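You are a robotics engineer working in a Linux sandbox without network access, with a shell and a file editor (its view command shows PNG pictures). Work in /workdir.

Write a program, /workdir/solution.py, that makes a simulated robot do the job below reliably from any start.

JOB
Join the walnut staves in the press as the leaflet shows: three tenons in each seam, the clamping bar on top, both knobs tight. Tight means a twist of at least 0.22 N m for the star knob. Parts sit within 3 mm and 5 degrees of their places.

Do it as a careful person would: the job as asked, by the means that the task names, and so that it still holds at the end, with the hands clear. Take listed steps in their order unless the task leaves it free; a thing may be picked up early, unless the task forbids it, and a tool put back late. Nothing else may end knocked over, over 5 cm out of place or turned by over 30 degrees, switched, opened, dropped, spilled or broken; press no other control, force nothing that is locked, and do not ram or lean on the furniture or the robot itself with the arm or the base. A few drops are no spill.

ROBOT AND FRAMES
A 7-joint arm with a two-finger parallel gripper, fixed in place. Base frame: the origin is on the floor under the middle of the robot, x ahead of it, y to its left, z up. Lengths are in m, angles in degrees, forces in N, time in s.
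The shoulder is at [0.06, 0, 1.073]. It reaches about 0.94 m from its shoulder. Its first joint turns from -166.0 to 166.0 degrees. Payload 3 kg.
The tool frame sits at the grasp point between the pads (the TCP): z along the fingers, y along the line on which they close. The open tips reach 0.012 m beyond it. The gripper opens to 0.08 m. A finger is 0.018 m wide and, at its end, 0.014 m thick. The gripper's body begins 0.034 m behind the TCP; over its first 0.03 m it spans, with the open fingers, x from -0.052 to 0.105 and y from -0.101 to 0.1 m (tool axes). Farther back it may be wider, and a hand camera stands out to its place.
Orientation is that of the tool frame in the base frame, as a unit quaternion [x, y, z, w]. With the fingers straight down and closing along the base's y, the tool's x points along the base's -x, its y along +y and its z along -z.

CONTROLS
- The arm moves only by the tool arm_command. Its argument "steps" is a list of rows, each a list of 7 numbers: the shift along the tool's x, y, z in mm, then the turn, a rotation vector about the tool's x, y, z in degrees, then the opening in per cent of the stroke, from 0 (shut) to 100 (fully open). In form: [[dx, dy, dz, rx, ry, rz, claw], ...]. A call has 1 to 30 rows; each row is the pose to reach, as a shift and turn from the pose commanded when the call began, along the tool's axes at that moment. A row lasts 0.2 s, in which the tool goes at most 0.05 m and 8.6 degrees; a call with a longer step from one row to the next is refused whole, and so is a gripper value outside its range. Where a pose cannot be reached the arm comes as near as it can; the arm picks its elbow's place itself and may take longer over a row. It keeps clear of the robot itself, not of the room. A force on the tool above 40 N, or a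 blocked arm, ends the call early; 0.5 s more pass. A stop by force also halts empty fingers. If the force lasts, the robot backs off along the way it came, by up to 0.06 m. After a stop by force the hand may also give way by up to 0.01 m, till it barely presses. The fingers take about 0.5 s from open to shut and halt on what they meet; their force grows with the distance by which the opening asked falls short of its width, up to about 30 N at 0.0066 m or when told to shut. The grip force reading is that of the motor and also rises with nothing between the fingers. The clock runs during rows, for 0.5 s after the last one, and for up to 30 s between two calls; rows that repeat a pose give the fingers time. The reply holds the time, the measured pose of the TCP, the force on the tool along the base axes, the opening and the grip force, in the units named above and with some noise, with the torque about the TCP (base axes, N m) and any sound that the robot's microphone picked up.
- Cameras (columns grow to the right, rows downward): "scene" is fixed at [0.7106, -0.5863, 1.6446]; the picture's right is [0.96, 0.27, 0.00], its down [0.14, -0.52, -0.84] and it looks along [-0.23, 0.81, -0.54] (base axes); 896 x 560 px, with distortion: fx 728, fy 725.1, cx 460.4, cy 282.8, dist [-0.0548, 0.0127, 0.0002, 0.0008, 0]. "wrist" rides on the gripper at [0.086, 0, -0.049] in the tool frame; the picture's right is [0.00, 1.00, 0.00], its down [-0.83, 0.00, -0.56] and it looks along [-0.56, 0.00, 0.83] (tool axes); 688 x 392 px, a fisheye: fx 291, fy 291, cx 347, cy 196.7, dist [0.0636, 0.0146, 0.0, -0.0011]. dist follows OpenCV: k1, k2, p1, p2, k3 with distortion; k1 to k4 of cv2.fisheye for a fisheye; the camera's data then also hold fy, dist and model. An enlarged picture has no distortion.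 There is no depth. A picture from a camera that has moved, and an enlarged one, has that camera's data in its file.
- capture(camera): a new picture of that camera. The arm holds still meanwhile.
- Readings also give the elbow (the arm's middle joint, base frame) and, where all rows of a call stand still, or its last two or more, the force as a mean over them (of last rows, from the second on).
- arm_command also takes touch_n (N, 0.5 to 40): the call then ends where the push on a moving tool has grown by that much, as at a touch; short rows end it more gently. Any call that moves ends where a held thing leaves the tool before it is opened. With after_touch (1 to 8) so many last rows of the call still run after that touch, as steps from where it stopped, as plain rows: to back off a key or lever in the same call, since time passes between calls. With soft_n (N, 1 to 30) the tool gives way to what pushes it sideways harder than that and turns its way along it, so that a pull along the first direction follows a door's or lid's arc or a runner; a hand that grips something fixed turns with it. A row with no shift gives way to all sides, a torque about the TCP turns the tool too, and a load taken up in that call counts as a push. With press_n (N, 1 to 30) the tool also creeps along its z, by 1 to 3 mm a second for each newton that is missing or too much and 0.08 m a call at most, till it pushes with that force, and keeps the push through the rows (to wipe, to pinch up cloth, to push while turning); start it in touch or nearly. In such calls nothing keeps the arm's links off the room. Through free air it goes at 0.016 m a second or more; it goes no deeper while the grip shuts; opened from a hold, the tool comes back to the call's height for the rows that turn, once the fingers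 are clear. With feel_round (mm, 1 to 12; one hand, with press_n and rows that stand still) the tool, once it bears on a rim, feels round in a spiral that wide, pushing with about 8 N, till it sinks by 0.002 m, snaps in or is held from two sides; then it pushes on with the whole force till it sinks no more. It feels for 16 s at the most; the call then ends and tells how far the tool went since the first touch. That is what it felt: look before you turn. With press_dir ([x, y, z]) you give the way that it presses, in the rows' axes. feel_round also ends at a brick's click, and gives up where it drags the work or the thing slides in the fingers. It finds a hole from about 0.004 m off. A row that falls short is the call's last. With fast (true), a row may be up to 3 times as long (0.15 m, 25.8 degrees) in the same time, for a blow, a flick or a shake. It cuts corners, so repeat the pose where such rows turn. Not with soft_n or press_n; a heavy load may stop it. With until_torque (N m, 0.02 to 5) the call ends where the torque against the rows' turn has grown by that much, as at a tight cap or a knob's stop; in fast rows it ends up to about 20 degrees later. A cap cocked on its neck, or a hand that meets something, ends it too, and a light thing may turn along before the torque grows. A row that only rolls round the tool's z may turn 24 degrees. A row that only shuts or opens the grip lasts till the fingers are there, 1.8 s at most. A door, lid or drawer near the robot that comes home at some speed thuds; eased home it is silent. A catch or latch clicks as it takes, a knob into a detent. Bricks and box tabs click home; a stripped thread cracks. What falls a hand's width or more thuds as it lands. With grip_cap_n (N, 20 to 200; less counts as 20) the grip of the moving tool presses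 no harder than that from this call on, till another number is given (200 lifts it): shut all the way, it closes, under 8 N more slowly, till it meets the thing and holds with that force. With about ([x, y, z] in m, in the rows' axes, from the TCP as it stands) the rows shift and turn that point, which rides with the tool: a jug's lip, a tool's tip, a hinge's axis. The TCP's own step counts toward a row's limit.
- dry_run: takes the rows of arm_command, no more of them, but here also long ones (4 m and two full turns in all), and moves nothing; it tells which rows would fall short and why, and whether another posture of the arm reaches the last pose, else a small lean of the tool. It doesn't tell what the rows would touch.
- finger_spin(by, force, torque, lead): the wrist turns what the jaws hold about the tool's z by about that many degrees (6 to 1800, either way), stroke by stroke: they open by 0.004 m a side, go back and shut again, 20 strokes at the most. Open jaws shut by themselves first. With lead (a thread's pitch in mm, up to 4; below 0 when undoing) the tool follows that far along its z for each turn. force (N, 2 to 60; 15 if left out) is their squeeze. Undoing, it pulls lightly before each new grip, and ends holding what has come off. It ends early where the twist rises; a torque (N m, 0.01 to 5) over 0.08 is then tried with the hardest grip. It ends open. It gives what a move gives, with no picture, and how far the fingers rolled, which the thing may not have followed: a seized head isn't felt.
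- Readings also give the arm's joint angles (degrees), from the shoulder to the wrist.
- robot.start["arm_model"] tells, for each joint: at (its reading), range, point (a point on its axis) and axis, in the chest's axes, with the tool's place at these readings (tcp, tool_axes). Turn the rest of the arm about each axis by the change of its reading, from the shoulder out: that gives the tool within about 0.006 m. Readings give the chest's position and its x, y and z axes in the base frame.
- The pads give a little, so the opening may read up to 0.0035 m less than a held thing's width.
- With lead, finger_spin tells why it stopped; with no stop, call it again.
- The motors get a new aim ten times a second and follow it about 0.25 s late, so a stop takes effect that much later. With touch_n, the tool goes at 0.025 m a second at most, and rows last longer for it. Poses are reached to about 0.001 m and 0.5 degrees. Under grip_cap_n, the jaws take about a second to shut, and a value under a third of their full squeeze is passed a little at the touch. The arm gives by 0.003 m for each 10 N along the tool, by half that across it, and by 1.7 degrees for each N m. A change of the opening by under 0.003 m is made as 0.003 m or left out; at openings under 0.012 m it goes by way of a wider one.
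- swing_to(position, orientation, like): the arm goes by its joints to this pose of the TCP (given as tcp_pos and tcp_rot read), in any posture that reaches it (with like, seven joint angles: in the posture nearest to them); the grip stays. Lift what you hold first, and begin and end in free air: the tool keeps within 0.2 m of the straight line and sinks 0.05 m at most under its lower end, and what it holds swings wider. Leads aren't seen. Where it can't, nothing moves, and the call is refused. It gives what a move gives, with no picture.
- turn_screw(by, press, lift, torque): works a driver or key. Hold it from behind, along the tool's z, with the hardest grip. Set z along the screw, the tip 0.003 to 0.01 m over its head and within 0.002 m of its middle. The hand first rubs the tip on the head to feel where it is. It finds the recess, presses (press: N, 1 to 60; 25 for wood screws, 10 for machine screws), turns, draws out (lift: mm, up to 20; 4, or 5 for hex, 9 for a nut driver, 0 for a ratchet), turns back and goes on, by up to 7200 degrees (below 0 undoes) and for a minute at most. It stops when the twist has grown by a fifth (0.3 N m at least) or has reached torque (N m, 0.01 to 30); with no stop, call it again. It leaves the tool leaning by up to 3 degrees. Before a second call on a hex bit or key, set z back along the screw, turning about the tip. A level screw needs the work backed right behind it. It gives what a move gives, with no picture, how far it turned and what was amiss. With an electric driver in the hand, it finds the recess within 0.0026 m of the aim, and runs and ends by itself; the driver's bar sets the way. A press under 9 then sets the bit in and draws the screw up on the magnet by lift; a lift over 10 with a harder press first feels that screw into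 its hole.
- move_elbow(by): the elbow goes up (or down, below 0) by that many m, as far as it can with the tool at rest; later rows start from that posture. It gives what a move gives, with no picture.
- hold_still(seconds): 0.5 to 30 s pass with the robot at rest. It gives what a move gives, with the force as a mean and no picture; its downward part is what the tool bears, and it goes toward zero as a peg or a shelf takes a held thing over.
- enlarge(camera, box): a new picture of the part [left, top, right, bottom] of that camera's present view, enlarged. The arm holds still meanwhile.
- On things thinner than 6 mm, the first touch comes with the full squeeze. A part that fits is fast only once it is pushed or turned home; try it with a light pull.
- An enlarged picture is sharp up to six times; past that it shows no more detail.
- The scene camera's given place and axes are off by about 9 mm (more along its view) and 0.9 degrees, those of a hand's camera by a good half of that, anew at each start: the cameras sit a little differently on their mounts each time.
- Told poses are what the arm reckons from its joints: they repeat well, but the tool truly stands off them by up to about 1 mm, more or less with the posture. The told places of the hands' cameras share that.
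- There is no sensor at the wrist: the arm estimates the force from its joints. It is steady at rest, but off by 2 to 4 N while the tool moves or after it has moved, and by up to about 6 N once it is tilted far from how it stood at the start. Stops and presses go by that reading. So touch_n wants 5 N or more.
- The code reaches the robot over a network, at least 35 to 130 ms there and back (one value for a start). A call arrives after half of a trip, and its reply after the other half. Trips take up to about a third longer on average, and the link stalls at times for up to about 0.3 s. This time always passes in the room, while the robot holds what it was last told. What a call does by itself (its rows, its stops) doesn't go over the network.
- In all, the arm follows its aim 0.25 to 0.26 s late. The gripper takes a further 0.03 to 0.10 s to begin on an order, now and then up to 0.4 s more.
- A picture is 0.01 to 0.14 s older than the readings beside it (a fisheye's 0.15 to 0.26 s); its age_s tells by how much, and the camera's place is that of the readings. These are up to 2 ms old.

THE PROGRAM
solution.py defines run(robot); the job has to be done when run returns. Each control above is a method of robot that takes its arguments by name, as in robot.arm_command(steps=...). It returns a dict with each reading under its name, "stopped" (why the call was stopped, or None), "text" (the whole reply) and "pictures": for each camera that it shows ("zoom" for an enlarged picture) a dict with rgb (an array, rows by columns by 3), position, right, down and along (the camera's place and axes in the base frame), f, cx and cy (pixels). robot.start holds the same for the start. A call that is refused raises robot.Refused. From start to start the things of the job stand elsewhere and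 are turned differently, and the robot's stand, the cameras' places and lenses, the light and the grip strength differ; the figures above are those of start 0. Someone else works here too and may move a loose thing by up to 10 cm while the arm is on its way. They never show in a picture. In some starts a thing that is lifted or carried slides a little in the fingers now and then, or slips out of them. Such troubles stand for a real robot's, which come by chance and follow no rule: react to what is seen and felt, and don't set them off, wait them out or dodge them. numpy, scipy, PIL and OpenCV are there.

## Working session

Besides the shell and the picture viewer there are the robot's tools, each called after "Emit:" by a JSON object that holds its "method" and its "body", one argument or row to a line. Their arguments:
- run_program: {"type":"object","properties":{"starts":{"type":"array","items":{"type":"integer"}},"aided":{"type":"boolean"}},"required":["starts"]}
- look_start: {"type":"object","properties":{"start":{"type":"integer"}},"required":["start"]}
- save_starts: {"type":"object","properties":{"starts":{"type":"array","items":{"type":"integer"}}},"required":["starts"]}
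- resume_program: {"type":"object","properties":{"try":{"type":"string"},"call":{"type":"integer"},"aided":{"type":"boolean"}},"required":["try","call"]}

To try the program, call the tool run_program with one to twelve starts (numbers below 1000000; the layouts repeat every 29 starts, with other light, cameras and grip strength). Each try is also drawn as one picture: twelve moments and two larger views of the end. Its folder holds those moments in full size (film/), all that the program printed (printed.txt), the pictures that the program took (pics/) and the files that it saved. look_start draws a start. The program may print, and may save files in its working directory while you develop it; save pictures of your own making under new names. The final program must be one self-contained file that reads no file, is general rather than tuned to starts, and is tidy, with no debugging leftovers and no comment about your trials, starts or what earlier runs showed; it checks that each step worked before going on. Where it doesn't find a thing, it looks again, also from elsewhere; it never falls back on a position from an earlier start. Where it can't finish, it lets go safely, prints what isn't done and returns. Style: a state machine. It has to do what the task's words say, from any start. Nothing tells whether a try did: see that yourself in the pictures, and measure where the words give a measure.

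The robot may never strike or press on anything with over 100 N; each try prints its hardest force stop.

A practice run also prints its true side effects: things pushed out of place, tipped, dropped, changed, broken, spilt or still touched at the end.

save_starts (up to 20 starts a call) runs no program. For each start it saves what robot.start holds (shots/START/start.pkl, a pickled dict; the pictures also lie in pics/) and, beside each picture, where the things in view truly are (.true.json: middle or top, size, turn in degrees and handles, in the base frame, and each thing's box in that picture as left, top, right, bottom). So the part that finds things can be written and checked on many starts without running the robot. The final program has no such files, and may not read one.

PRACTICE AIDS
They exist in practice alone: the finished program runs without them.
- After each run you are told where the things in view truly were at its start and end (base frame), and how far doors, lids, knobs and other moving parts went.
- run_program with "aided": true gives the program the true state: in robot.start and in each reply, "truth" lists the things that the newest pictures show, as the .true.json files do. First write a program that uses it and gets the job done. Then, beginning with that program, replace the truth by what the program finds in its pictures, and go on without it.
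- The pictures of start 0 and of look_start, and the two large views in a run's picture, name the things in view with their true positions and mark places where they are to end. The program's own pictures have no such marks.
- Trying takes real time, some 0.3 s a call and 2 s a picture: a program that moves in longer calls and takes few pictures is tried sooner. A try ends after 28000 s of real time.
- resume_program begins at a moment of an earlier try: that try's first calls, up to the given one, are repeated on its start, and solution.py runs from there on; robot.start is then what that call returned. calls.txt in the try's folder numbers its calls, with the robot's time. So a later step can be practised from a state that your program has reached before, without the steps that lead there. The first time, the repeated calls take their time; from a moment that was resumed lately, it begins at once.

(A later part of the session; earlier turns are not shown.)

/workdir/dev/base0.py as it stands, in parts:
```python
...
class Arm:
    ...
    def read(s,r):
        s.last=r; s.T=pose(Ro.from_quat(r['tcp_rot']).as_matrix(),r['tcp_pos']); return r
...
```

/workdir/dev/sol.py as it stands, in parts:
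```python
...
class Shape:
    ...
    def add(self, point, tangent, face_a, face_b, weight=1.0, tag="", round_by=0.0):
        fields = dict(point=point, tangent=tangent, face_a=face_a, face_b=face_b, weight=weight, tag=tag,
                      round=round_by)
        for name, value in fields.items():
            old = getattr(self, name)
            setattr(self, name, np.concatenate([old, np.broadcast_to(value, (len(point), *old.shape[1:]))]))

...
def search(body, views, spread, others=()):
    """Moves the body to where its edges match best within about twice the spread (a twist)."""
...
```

```bash
cd /workdir && cat src/25_parts.py src/40_arm.py
```

```text
# ---------------------------------------------------------------- the kit's measures

TABLE = 0.740
STAVE_LENGTH, STAVE_THICKNESS, STAVE_HEIGHT = 300 * MM, 24 * MM, 56 * MM
MORTISE_PITCH, MORTISE_LENGTH, MORTISE_WIDTH = 100 * MM, 23.2 * MM, 8.2 * MM
TENON_WIDTH, TENON_THICKNESS, TENON_LENGTH, TENON_CHAMFER = 21.35 * MM, 8 * MM, 40 * MM, 1.3 * MM
TENON_OUT = 19.2 * MM
RACK_LENGTH, RACK_WIDTH, RACK_HEIGHT = 127.6 * MM, 139.6 * MM, 24 * MM
RACK_PITCH_X, RACK_PITCH_Y, RACK_TENON_TOP = 41.75 * MM, 47.7 * MM, 28 * MM
BAR_LENGTH, BAR_WIDTH, BAR_HEIGHT, BAR_HOLE = 390 * MM, 32.1 * MM, 22 * MM, 5 * MM
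PRESS_LENGTH, PRESS_WIDTH, PRESS_HEIGHT = 409.4 * MM, 100 * MM, 18 * MM
CHEEK_FROM, CHEEK_TO, CHEEK_INNER, CHEEK_OUTER, CHEEK_HEIGHT = 70 * MM, 120 * MM, 12.3 * MM, 34.35 * MM, 20.2 * MM
STOP_INNER, STOP_OUTER, STOP_SIDE, STOP_HEIGHT = 150.6 * MM, 163.6 * MM, 20 * MM, 12.1 * MM
SCREW_X, SCREW_Y, SCREW_HEAD = 187.9 * MM, 34.9 * MM, 4.05 * MM
ROD_PLACE, ROD_RADIUS, ROD_HEIGHT, ROD_TIP = 174 * MM, 3.95 * MM, 260.5 * MM, 2.95 * MM
KNOB_MEAN, KNOB_LOBE, KNOB_CHAMFER = 18.4 * MM, 2.33 * MM, 1.3 * MM
KNOB_HEIGHT, KNOB_STAR, KNOB_HOLE, KNOB_BOSS = 23 * MM, 13.1 * MM, 4.25 * MM, 10 * MM
LEAFLET_WIDTH, LEAFLET_HEIGHT, LEAFLET_GRID, LEAFLET_RISE = 420 * MM, 299 * MM, 271 * MM, 60.0


def stave_shape(above, below):
    """A stave with mortises above, below or both. A part's frame lies in the middle of its top, x along it."""
    shape = Shape()
    shape.beam(STAVE_LENGTH, STAVE_THICKNESS, STAVE_HEIGHT)
    for z, face in [(0, UP)] * above + [(-STAVE_HEIGHT, -UP)] * below:
        for place in (-MORTISE_PITCH, 0, MORTISE_PITCH):
            shape.loop(stadium(MORTISE_LENGTH, MORTISE_WIDTH, 7, place), z, face, tag="mortise")
    return shape


def bar_shape():
    shape = Shape()
    shape.beam(BAR_LENGTH, BAR_WIDTH, BAR_HEIGHT, bevel=0.2 * MM)
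    for place in (-ROD_PLACE, ROD_PLACE):
        shape.loop(circle(BAR_HOLE, 20, place), 0, UP, tag="end")
    return shape


def tenon_shape():
    shape = Shape()
    radius, half, cut = TENON_THICKNESS / 2, (TENON_WIDTH - TENON_THICKNESS) / 2, TENON_CHAMFER
    for z, way in ((0, 1), (-TENON_LENGTH, -1)):
        shape.loop(stadium(TENON_WIDTH - 2 * cut, TENON_THICKNESS - 2 * cut, 9), z, way * UP, wall=way, tag="end")
        shape.loop(stadium(TENON_WIDTH, TENON_THICKNESS, 9), z - way * cut, None, wall=way, tag="end")
    for side in (1, -1):
        shape.column(side * half, 0, -TENON_LENGTH + cut, -cut, radius, 1.5 * MM, outward=(side, 0, 0))
    shape.solid((-half - 0.7 * radius, -0.7 * radius, -TENON_LENGTH), (half + 0.7 * radius, 0.7 * radius, 0), cut / 2)
    shape.solid((-half, -radius, cut - TENON_LENGTH), (half, radius, -cut))
    return shape


def rack_shape():
    shape = Shape()
    x, y = RACK_LENGTH / 2, RACK_WIDTH / 2
    shape.box((-x, -y, -RACK_HEIGHT), (x, y, 0), 3 * MM, foot=0.5, bevel=0.2 * MM)
    return shape


RACK_SLOTS = [shift(i * RACK_PITCH_X, j * RACK_PITCH_Y, RACK_TENON_TOP) for i in (-1, 0, 1) for j in (-1, 0, 1)]


def press_shape():
    """The press's frame lies in the middle of its bed, where the first stave stands."""
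    shape = Shape()
    x, y = PRESS_LENGTH / 2, PRESS_WIDTH / 2
    shape.box((-x, -y, 0.8 * MM - PRESS_HEIGHT), (x, y, 0), 4 * MM, foot=0.5, bevel=0.2 * MM)
    for end in (1, -1):
        blocks = [((STOP_INNER, -STOP_SIDE, 0), (STOP_OUTER, STOP_SIDE, STOP_HEIGHT))]
        for side in (1, -1):
            blocks.append(((CHEEK_FROM, side * CHEEK_INNER, 0), (CHEEK_TO, side * CHEEK_OUTER, CHEEK_HEIGHT)))
            shape.loop(circle(SCREW_HEAD, 12, end * SCREW_X, side * SCREW_Y), 0.3 * MM, UP)
        for block in np.array(blocks) * [end, 1, 1]:
            shape.box(block.min(axis=0), block.max(axis=0), 4 * MM, weight=0.5, tag="block")
        rod, top = end * ROD_PLACE, ROD_HEIGHT - ROD_RADIUS + ROD_TIP
        shape.column(rod, 0, 15 * MM, top - 40 * MM, ROD_RADIUS, 8 * MM, weight=0.5, tag="rod")
        shape.column(rod, 0, top - 40 * MM, top, ROD_RADIUS, 2 * MM, tag="rod")
        shape.loop(circle(ROD_TIP, 20, rod), ROD_HEIGHT, UP, tag="tip")
        shape.solid((rod - 2.8 * MM, -2.8 * MM, 0), (rod + 2.8 * MM, 2.8 * MM, top))
    is_rod = shape.solids[:, 1, 2] > ROD_HEIGHT / 2
    shape.bulk = shape.solids + np.where(is_rod, 1.5 * MM, 0.3 * MM)[:, None, None] * [[-1], [1]]
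    return shape


def leaflet_shape():
    """The leaning board with its printed grid. Its frame lies in the middle of its foot, with y up the page."""
    shape = Shape()
    x, y, rim = LEAFLET_WIDTH / 2, LEAFLET_HEIGHT, 7 * MM
    for across in (-x, x):
        shape.line((across, 0, 0), (across, y, 0), UP, UP, 5 * MM)
    for up in (0, y):
        shape.line((-x, up, 0), (x, up, 0), UP, UP, 5 * MM)
    for across in np.linspace(rim - x, x - rim, 5)[1:-1]:
        shape.line((across, rim, 0), (across, LEAFLET_GRID, 0), UP, UP, 8 * MM, weight=0.6)
    for up in np.linspace(rim, LEAFLET_GRID, 4)[1:]:
        shape.line((rim - x, up, 0), (x - rim, up, 0), UP, UP, 8 * MM, weight=0.6)
    shape.solid((-x, 0, -4 * MM), (x, y, -1 * MM))
    shape.bulk = np.array([[(-x - 3 * MM, 0, -0.12), (x + 3 * MM, y, 3 * MM)]])
    return shape


def knob_shape():
    """A lobe points along x."""
    shape = Shape()
    angle = (np.arange(72) + 0.5) * 2 * np.pi / 72
    radius = KNOB_MEAN + KNOB_LOBE * np.cos(6 * angle)
    ray = np.column_stack([np.cos(angle), np.sin(angle)])
    for z, way in ((0, 1), (-KNOB_STAR, -1)):
        shape.loop(ray * (radius - KNOB_CHAMFER)[:, None], z, way * UP, wall=way, weight=0.6)
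        shape.loop(ray * radius[:, None], z - way * KNOB_CHAMFER, None, wall=way, weight=0.6)
    shape.loop(circle(KNOB_HOLE, 24), 0, UP, weight=2.0, tag="hole")
    for radius in (KNOB_HOLE, KNOB_BOSS):
        shape.loop(circle(radius, 24), -KNOB_HEIGHT, -UP)
    for x, y in ((14 * MM, 6 * MM), (11 * MM, 14 * MM)):
        shape.solid((-x, -y, -KNOB_STAR), (x, y, 0))
    shape.solid((-7 * MM, -7 * MM, -KNOB_HEIGHT), (7 * MM, 7 * MM, -KNOB_STAR))
    return shape


def hand_blocks(opening):
    """Boxes in the tool frame around the hand's body and its fingers."""
    gap = opening / 2
    boxes = [((-0.022, -0.103, -0.105), (0.022, 0.103, -0.034))]
    for side in (1, -1):
        for inner, outer, front, back in ((-0.0006, 0.015, 0.012, -0.011), (0.005, 0.023, -0.009, -0.022),
                                          (0.012, 0.029, -0.020, -0.034)):
            y = sorted([side * (gap + inner), side * (gap + outer)])
            boxes.append(((-0.010, y[0], back), (0.010, y[1], front)))
    return np.array(boxes)


HAND_EXTRAS = np.array([((0.066, -0.018, -0.080), (0.112, 0.018, -0.034)),      # the camera
                        ((0.020, -0.010, -0.110), (0.080, 0.010, -0.060)),      # its stalk
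                        ((-0.052, -0.018, -0.100), (-0.020, 0.018, -0.045)),    # the box opposite
                        ((-0.030, -0.116, -0.150), (0.030, 0.116, -0.065))])    # cable and buttons
# ---------------------------------------------------------------- the arm


class Trouble(Exception):
    """A step did not work out; the state machine decides what follows."""


STRIDE, TOUCH_STRIDE, CREEP_STRIDE, TURN_STRIDE = 44 * MM, 5 * MM, 1.2 * MM, 7.6
LEEWAY = 3.0

# Up to a hub; on through poses of the tool, with the elbow up, or through postures; down to the goal with a swivel.
Route = collections.namedtuple("Route", "hub poses postures goal swivel")


def paced(path, stride):
    """Poses along a path (a function of 0 to 1), at most a stride apart, that start and end gently."""
    shares = np.linspace(0, 1, 13)
    marks = [path(share) for share in shares]
    steps = np.array([twist_of(inverse(a) @ b) for a, b in zip(marks, marks[1:])])
    cost = np.maximum(np.linalg.norm(steps[:, :3], axis=1) / stride, np.linalg.norm(steps[:, 3:], axis=1) / TURN_STRIDE)
    spent = np.r_[0, np.cumsum(cost + 1e-6)]
    for count in itertools.count(1):
        pace = np.minimum(1, (np.minimum(np.arange(count), np.arange(count)[::-1]) + 0.8) / 2.4)
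        if pace.sum() >= spent[-1]:
            return [path(share) for share in np.interp(np.cumsum(pace) / pace.sum() * spent[-1], spent, shares)]


def straight(start, goal, stride=STRIDE):
    twist = twist_of(inverse(start) @ goal)
    return paced(lambda share: start @ from_twist(twist * share), stride)


class Chain:
    """The arm's kinematics, for postures with the elbow up. The swivel, the third joint's angle, sets it aside."""

    LIMIT_MARGIN = np.array([5, 5, 5, 1.5, 5, 5, 4])
    LEAST_BEND = 46.0
    FREE = [0, 1, 3, 4, 5, 6]

    def __init__(self, start):
        model = start["arm_model"]
        chest = shift(*start["chest position"])
        chest[:3, :3] = np.array(start["chest axes"]).T
        self.at = np.array(model["at"], float)
        self.low, self.high = np.array(model["range"], float).T + [self.LIMIT_MARGIN, -self.LIMIT_MARGIN]
        self.low[3] = self.LEAST_BEND
        self.point = apply(chest, model["point"])
        self.axis = unit(model["axis"]) @ chest[:3, :3].T
        tool = shift(*model["tcp"])
        tool[:3, :3] = Rotation.from_matrix(np.array(model["tool_axes"]).T).as_matrix()
        self.tool = chest @ tool
        self.shoulder = self.point[0]

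    def place(self, joints):
        """The tool's pose, and each joint's point and axis."""
        turns = Rotation.from_rotvec(self.axis * (joints - self.at)[:, None], degrees=True).as_matrix()
        pose, points, axes = np.eye(4), np.zeros((7, 3)), np.zeros((7, 3))
        for k in range(7):
            points[k], axes[k] = pose[:3, :3] @ self.point[k] + pose[:3, 3], pose[:3, :3] @ self.axis[k]
            link = np.eye(4)
            link[:3, :3], link[:3, 3] = turns[k], self.point[k] - turns[k] @ self.point[k]
            pose = pose @ link
        return pose @ self.tool, points, axes

    def polar(self, point):
        """A point's bearing from the shoulder, its distance from it on the level, and its height."""
        x, y = point[:2] - self.shoulder[:2]
        return np.array([math.degrees(math.atan2(y, x)), math.hypot(x, y), point[2]])

    def from_polar(self, bearing, distance, height):
        return np.array([self.shoulder[0] + distance * math.cos(math.radians(bearing)),
                         self.shoulder[1] + distance * math.sin(math.radians(bearing)), height])

    def may_reach(self, pose):
        """A quick test of the wrist's distance from the shoulder."""
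        crown = pose[:3, 3] - 0.21 * pose[:3, 2] - self.shoulder
        along = crown @ pose[:3, 2]
        aside = math.sqrt(crown @ crown - along ** 2)
        return math.hypot(*crown[:2]) > 0.15 and math.hypot(aside - 0.088, along) < 0.715

    def solve(self, pose, swivel=0.0, leeway=0.0):
        """The joint angles for a tool pose, or None if it is out of comfortable reach."""
        roll, low, high = self.roll(pose), self.low - leeway, self.high + np.minimum(leeway, self.LIMIT_MARGIN)
        if not (self.may_reach(pose) and low[6] + 6 < roll < high[6] - 6):
            return None
        bearing, distance, _ = self.polar(pose[:3, 3] - 0.21 * pose[:3, 2])
        joints = np.array([bearing - 0.7 * swivel, 150 * (distance - 0.5), swivel, 205 - 165 * distance, 0, 55, roll])
        for _ in range(14):
            tool, points, axes = self.place(joints)
            askew = Rotation.from_matrix(pose[:3, :3] @ tool[:3, :3].T).as_rotvec()
            error = np.r_[pose[:3, 3] - tool[:3, 3], 0.3 * askew]
            if np.linalg.norm(error) < 1 * MM:
                wrist_may_flip = abs(joints[4]) > 70 and joints[5] < 15
                return joints if np.all((joints >= low) & (joints <= high)) and not wrist_may_flip else None
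            slope = np.hstack([np.cross(axes, tool[:3, 3] - points), 0.3 * axes])[self.FREE]
            step = np.degrees(np.linalg.solve(slope @ slope.T + 1e-4 * np.eye(6), slope @ error))
            joints[self.FREE] += step * min(1.0, 25 / np.abs(step).max())
        return None

    def roll(self, pose):
        """Roughly the angle of the last joint at a tool pose."""
        return wrap(self.polar(pose[:3, 3] - 0.21 * pose[:3, 2])[0] - heading_of(pose) + 225) - 45

    def sweep(self, start, goal, round_shoulder=False):
        """A way on which the hand turns in the sense that its last joint allows."""
        first, last = self.polar(start[:3, 3]), self.polar(goal[:3, 3])
        estimate = last[0] - first[0] - (self.roll(goal) - self.roll(start))
        spin = estimate + wrap(heading_of(goal) - heading_of(start) - estimate)
        tilt = twist_of(inverse(start) @ turn(z=-spin) @ goal)[3:]

        def path(share):
            pose = turn(z=spin * share) @ start @ turn(*(tilt * share))
            pose[:3, 3] = (self.from_polar(*(first + (last - first) * share)) if round_shoulder
                           else start[:3, 3] + (goal[:3, 3] - start[:3, 3]) * share)
            return pose

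        return paced(path, STRIDE)

    def limbs(self, joints):
        """Balls (x, y, z, radius) that fill the wrist and the forearm."""
        tool, points, axes = self.place(joints)
        elbow, wrist, sideways = points[3], points[5], axes[5]
        flange, crown = apply(tool, [(0, 0, -0.13), (0, 0, -0.25)])
        capsules = [(flange, crown, 0.047), ((flange + 2 * crown) / 3, wrist, 0.052),
                    (wrist, wrist + 0.085 * sideways, 0.055),
                    (wrist + 0.08 * sideways, wrist - 0.22 * axes[4] + 0.03 * sideways, 0.045),
                    (wrist - 0.22 * axes[4], elbow, 0.065)]
        return np.vstack([np.column_stack([np.linspace(start, end, 6), np.full(6, radius)])
                          for start, end, radius in capsules])


class Arm:
    """Moves the tool to poses of the base frame and keeps the newest readings."""

    FULL_OPENING = 0.08
    ROWS = 30
    SWIVEL_LEAD = 1.05

    def __init__(self, robot):
        self.robot = robot
        self.chain = Chain(robot.start)
        self.note(robot.start)
        self.opening, self.swivel = self.width, 0.0

    def note(self, reply):
        self.pose = shift(*reply["tcp_pos"])
        self.pose[:3, :3] = Rotation.from_quat(reply["tcp_rot"]).as_matrix()
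        self.joints = np.array(reply["joint angles"], float)
        self.width, self.moment = reply["width"], np.array(reply["moment"], float)
        self.stopped = reply["stopped"] or next((name for name in reply if name.startswith("out of reach")), None)

    def command(self, moves, **options):
        """One call, through poses given in the tool's frame as it stands."""
        claw = 100 * min(max(self.opening / self.FULL_OPENING, 0.0), 1.0)
        rows = [[*(twist[:3] / MM), *twist[3:], claw] for twist in map(twist_of, moves)]
        self.note(self.robot.arm_command(steps=np.round(rows, 3).tolist(), **options))

    def follow(self, poses, rest=0, **options):
        """Goes through the poses, one to a row, and rests for some rows. Tells whether it came to the end."""
        poses = [self.pose, *poses, *poses[-1:] * rest]
        while len(poses) > 1:
            back = inverse(poses[0])
            moves = [back @ pose for pose in poses[1:self.ROWS + 1]]
            moves = list(itertools.takewhile(lambda move: np.trace(move[:3, :3]) > -0.9, moves))
            self.command(moves, **options)
            if self.stopped:
                return False
            poses = poses[len(moves):]
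        return True

    def move(self, *goals, rest=0, stride=STRIDE):
        """Straight moves through free air."""
        legs = zip([self.pose, *goals], goals)
        self.run_freely([pose for start, goal in legs for pose in straight(start, goal, stride)], rest)

    def touch(self, *goals, force=8.0, last_stride=TOUCH_STRIDE):
        """Slow straight moves that end at a touch. Tells how far from the last goal the tool has stayed."""
        legs = zip([self.pose, *goals], goals, [TOUCH_STRIDE] * (len(goals) - 1) + [last_stride])
        self.follow([pose for leg in legs for pose in straight(*leg)], rest=2, touch_n=force)
        return np.linalg.norm(self.pose[:3, 3] - goals[-1][:3, 3])

    def feel_down(self, over, level, depth):
        """Comes down by way of one pose to another and creeps on till it touches. Tells how far it stays above."""
        self.touch(over, raised(level, depth), raised(level, -depth), force=6.0, last_stride=CREEP_STRIDE)
        return self.pose[2, 3] - level[2, 3]

    def own(self, way):
        """A direction of the base frame along the tool's axes."""
        return (way @ self.pose[:3, :3]).tolist()

    def press(self, force, way, rows=5, **options):
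        """Pushes with a force along a direction of the base frame."""
        self.command([np.eye(4)] * rows, press_n=force, press_dir=self.own(way), **options)

    def roll(self, angle, **options):
        """Turns the hand about its own axis. Tells whether it came to the end."""
        angles = np.linspace(0, angle, 1 + math.ceil(abs(angle) / 23))[1:]
        return self.follow([self.pose @ turn(z=part) for part in angles], **options)

    def twist_after(self, angle):
        """Rolls the hand by a small angle; gives the torque that then stands against a forward roll."""
        self.command([turn(z=angle)] * 3)
        return -self.moment @ self.pose[:3, 2]

    def travel(self, route):
        if not route:
            raise Trouble("there is no free way for the hand")
        if self.swivel:
            self.climb(route.hub, self.swivel)
            if route.poses:
                self.set_elbow(0.0)
        self.run_freely([*straight(self.pose, route.hub), *route.poses])
        for joints in route.postures:
            self.swing(self.chain.place(joints)[0], joints)
        self.climb(route.goal, route.swivel, rest=3)

    def swing(self, pose, joints):
        self.note(self.robot.swing_to(position=pose[:3, 3].tolist(), like=joints.tolist(),
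                                      orientation=Rotation.from_matrix(pose[:3, :3]).as_quat().tolist()))

    def climb(self, goal, swivel, rest=0):
        """Goes straight to a goal. An elbow that is set aside drifts back meanwhile, so it is set anew on the way."""
        start = self.pose
        way = twist_of(inverse(start) @ goal)
        pieces = 1 + int(np.linalg.norm(way[:3]) / 0.07) * bool(swivel)
        self.set_elbow(swivel)
        for piece in range(1, pieces + 1):
            self.move(start @ from_twist(way * piece / pieces), rest=rest * (piece == pieces))
            if swivel:
                self.set_elbow(swivel)

    def set_elbow(self, swivel):
        """Brings the elbow to where the planner reckons with it, in steps so small that the tool stays."""
        self.swivel, chain, pose = swivel, self.chain, self.pose
        swivel *= self.SWIVEL_LEAD
        joints = chain.solve(pose, swivel, LEEWAY)
        if joints is None or np.linalg.norm(chain.place(joints)[1][3] - chain.place(self.joints)[1][3]) < 0.025:
            return
        stray = np.linalg.norm(chain.place((joints + self.joints) / 2)[0][:3, 3] - pose[:3, 3])
        for step in np.linspace(self.joints[2], swivel, 1 + math.ceil(math.sqrt(stray / 0.005)))[1:]:
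            like = chain.solve(pose, step, LEEWAY)
            if like is not None:
                self.swing(pose, like)

    def unwind(self):
        """Rolls the hand back if its joint has come to a stop, and fetches the elbow, which then strays."""
        if not self.chain.low[6] + 3 < self.joints[6] < self.chain.high[6] - 3:
            self.roll(math.copysign(60, -self.joints[6]), touch_n=8.0)
            self.set_elbow(self.swivel)

    def run_freely(self, poses, rest=0):
        if not self.follow(poses, rest):
            raise Trouble(f"the arm was stopped: {self.stopped}")

    def rest(self, rows=2):
        if rows:
            self.command([np.eye(4)] * rows)

    def set_opening(self, opening, rows=2):
        self.opening = opening
        self.rest(rows)
```

```bash
cd /workdir && cat > dev/unused.py <<'EOF'
import ast, collections, re
src = open('dev/sol.py').read()
tree = ast.parse(src)
defs = []
for node in ast.walk(tree):
    if isinstance(node, (ast.FunctionDef, ast.ClassDef)):
        defs.append(node.name)
for node in tree.body:
    if isinstance(node, ast.Assign):
        for t in node.targets:
            for n in ast.walk(t):
                if isinstance(n, ast.Name): defs.append(n.id)
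words = collections.Counter(re.findall(r"[A-Za-z_][A-Za-z_0-9]*", src))
print("once:", sorted({d for d in defs if words[d] == 1}))
attrs = collections.Counter()
stores = set()
for node in ast.walk(tree):
    if isinstance(node, ast.Attribute):
        if isinstance(node.ctx, ast.Store): stores.add(node.attr)
        else: attrs[node.attr] += 1
print("attrs stored only:", sorted(s for s in stores if not attrs[s]))
for fn in ast.walk(tree):
    if isinstance(fn, ast.FunctionDef):
        st = {n.id for n in ast.walk(fn) if isinstance(n, ast.Name) and isinstance(n.ctx, ast.Store)}
        ld = {n.id for n in ast.walk(fn) if isinstance(n, ast.Name) and isinstance(n.ctx, ast.Load)}
        args = {a.arg for a in fn.args.args + fn.args.kwonlyargs}
        un = (st | args) - ld - {'_', 'self'}
        if un: print(fn.name, un)
print([l for l in src.splitlines() if 'print(' in l])
print([l for l in src.splitlines() if re.search(r'open\(|pickle|truth|np\.load|imwrite|imread', l)])
EOF
python3 dev/unused.py; cat dev/stub.py
```

```text
once: []
attrs stored only: []
['                print(f"Trouble in state {state.__name__}: {trouble}")', '            print("Not fitted:", ", ".join(left))', '        print("The panel is joined and both knobs are tight." if self.tight else "The knobs are not tight.")']
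[]
import sys; sys.path.insert(0,'/workdir/dev')
def run(robot):
    import devrun; devrun.main(robot,stop=lambda job,name: job.troubles>=12)
```

```bash
cd /workdir && cat dev/devrun.py && cat dev/drops.json && du -sh runs/043_start186/* | sort -h | tail -3
```

```text
"""dev harness: logging, snapshots, resume"""
import sys,os,io,pickle,time,traceback,functools
import numpy as np, cv2
import rec, sol, dbg
from sol import *
from dbg import mm, overlay
KINDS={k.name:k for k in vars(sol).values() if isinstance(k,Kind)}
LOG=open('log.txt','w')
class G: robot=None; job=None; base=0; t=0; reply={}; depth=0; quiet=0
def ncalls(): return G.base+len(G.robot.calls)
def log(*a): print(f'[{ncalls()} {G.t:.0f}s]',*a,file=LOG,flush=True)
class Pk(pickle.Pickler):
    def persistent_id(s,o):
        if o is G.robot: return 'robot'
        if isinstance(o,Kind): return 'K'+o.name
        if isinstance(o,Shape):
            for k in KINDS.values():
                if k.shape is o: return 'S'+k.name
class Un(pickle.Unpickler):
    def persistent_load(s,i): return G.robot if i=='robot' else KINDS[i[1:]] if i[0]=='K' else KINDS[i[1:]].shape
def loc(p):
    b=G.job.bench or getattr(G,'bench',None)
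    return np.round(mm(twist_of(b.local(p) if b else p)),1)
def pos(part):
    if part.held: return 'held',np.round(mm(twist_of(G.job.errand.grip.hold@part.pose)),2)
    return loc(part.pose)
def describe(e):
    g=e.grip; t=g.on(e.part.pose); l=twist_of(g.lean)[3]
    return f'{e.way} {e.part.kind.name} {type(g).__name__[:4]} at {loc(e.part.pose)} lean{lean_of(e.part.pose):.0f} o{g.hold[0,3]*1000:.0f} slant{slant_of(t):.0f} l{l:.0f} sw{e.swivel:.0f} m{e.margins} cost{g.cost:.1f} -> {e.goal is not None and loc(e.goal)}'
def after(owner,name,fn):
    if not hasattr(owner,name): return
    f=getattr(owner,name)
    @functools.wraps(f)
    def w(*a,**k):
        r=f(*a,**k)
        try: fn(r,*a,**k)
        except Exception: log('LOGERR',name,traceback.format_exc())
        return r
    setattr(owner,name,w)
def save(name,view,bodies,others=()):
    os.makedirs('ov',exist_ok=True); cv2.imwrite(f'ov/{ncalls()}_{name}.jpg',overlay(view,bodies,others))
def install():
    def noted(r,arm,reply):
        G.t=reply['time_s']; G.reply=reply
        if G.robot.calls and G.job and (reply['stopped'] or reply.get('heard')): log('      stop:',(reply['stopped'] or '')[:150],'heard:',reply.get('heard'),'F',reply['force'],'w',reply['width'],'at',loc(arm.pose)[:3])
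    after(Arm,'note',noted)
    def shot(v,*a,**k): G.view=v
    after(Eyes,'shoot',shot)
    def bench(r,b,*a): G.bench=b
    after(Bench,'__init__',bench)
    after(Arm,'touch',lambda r,arm,*g,**k: log('    touch',np.round(mm(twist_of(inverse(g[-1])@arm.pose)),1),'F',G.reply['force'],'w',arm.width))
    after(Arm,'press',lambda r,arm,*g,**k: log('    press',k,np.round(mm(twist_of(inverse(G.job.seat_pose)@arm.pose@G.job.bench.held.pose)),1) if G.job.bench.held and G.job.seat_pose is not None else '','F',G.reply['force'],'w',arm.width))
    after(Lookout,'calibrate',lambda r,s,v: log('    mounts',np.round(mm(twist_of(s.eyes.mount.error)),1),mm(twist_of(s.bench.press.pose))))
    after(Lookout,'find_leaflet',lambda r,s,v: log('    leaflet',s.bench.leaflet and loc(s.bench.leaflet.pose)))
    after(Lookout,'take_stock',lambda r,s,v: [log('    stock',p.kind.name,loc(p.pose),round(quality_of(p,v,s.bench.in_view(p),MM),2)) for p in [*s.bench.loose,s.bench.rack] if p and not s.bench.in_rack(p)])
    after(sol,'tick_ratios',lambda r,st,v,o: (log('    ticks',np.round(r,2)),save('id',v,[st],o)))
    after(Lookout,'inspect_rack',lambda r,s: log('    rack',s.bench.rack and loc(s.bench.rack.pose),[round(quality_of(p,[G.view],s.bench.in_view(p),0.4*MM),2) for p in s.bench.loose if p.kind is TENON]))
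    def conf(r,s,p,*a): o=s.bench.in_view(p); log('    confirm',r,loc(p.pose),round(quality_of(p,[G.view],o),2)); save('confirm',G.view,[p],o)
    after(Lookout,'confirm',conf)
    def load(r,p,v): log('    load',r,pos(p)[1],np.round(agreement(p,[v]),2),'w',v.opening); save('load',v,[p])
    after(sol,'fit_in_hand',load); after(sol,'fit_swung',load)
    def ends(r,s): p=s.bench.held; log('    ends',pos(p)[1],np.round(agreement(p,[G.view],s.bench.things(),'end',0.7*MM),2)); save('ends',G.view,[p],s.bench.things())
    after(Lookout,'measure_ends',lambda r,s,p: (log('    ends',loc(p.pose)),save('ends',G.view,[p],s.bench.in_view(p))))
    after(Arm,'twist_after',lambda r,arm,a: log('    twist',a,round(r,2),'w',arm.width))
    def built(r,s,p,*a): log('    built',loc(p.pose),r,round(quality_of(p,[G.view],s.bench.in_view(p)),2)); save('built',G.view,[p],s.bench.in_view(p))
    after(Lookout,'measure_built',built); after(Lookout,'measure_knob',built)
    def fallen(r,kind,spot,views,known,others):
        log('    fallen',kind.name,loc(shift(*spot))[:3],r and (loc(r.pose),round(lean_of(r.pose)),round(quality_of(r,views,others),2)))
        for i,v in enumerate(views): save(f'fallen{i}',v,[r] if r else [],others)
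    after(sol,'find_fallen',fallen)
    after(Planner,'delivery',lambda r,s,e,a: log('    deliver',e.way,loc(e.goal),'lean',round(lean_of(e.goal)),'slant',round(slant_of(r.goal)),'sw',r.swivel,'joints'*bool(r.postures),'miny',min([loc(p)[1] for p in r.poses]+[0])))
    after(Planner,'next_errand',lambda r,s: log('    errand',r and describe(r)))
    try:
        import devmore; devmore.install(sys.modules[__name__])
    except ImportError: pass
    for name,f in list(vars(Job).items()):
        if callable(f) and f.__code__.co_argcount==1 and name not in('report','check_grip'):
            def make(name,f):
                @functools.wraps(f)
                def w(s):
                    if G.depth: return f(s)
                    os.makedirs('snap',exist_ok=True)
                    with open(f'snap/{ncalls()}_{name}.pkl','wb') as o: Pk(o).dump((s,name,ncalls()))
                    t=time.process_time(); log(name); G.depth=1
                    try: return f(s)
                    except (Trouble,G.robot.Refused) as e: log('TROUBLE',name,e); raise
                    except Exception: log('TROUBLE',traceback.format_exc()); raise
                    finally:
                        G.depth=0
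                        if time.process_time()-t>6: log(f'    cpu {time.process_time()-t:.0f}s')
                        if G.stop and G.stop(s,name): raise SystemExit
                return w
            setattr(Job,name,make(name,f))
def load_snap(path):
    return Un(open(path,'rb')).load()
def main(robot,snap=None,stop=None,hook=None):
    G.robot=r=rec.Recorder(robot); G.stop=stop; install()
    try:
        if snap:
            job,name,G.base=load_snap(snap); G.job=job; job.arm.note(robot.start) if 'tcp_pos' in robot.start else None
            name=(hook and hook(job)) or name
            job.run(getattr(job,name))
        else:
            G.job=job=Job(r); job.run(job.calibrate)
    except SystemExit: print('stopped on purpose')
    except Exception: traceback.print_exc(file=sys.stdout); log(traceback.format_exc())
    finally: r.save(); print('sim time',G.t)
{}
8.7M	runs/043_start186/ov
90M	runs/043_start186/pics
663M	runs/043_start186/snap
```

```bash
cd /workdir && sed -i 's/troubles>=12/troubles>=20/' dev/stub.py && cp dev/stub.py solution.py
```

```text
(no output)
```

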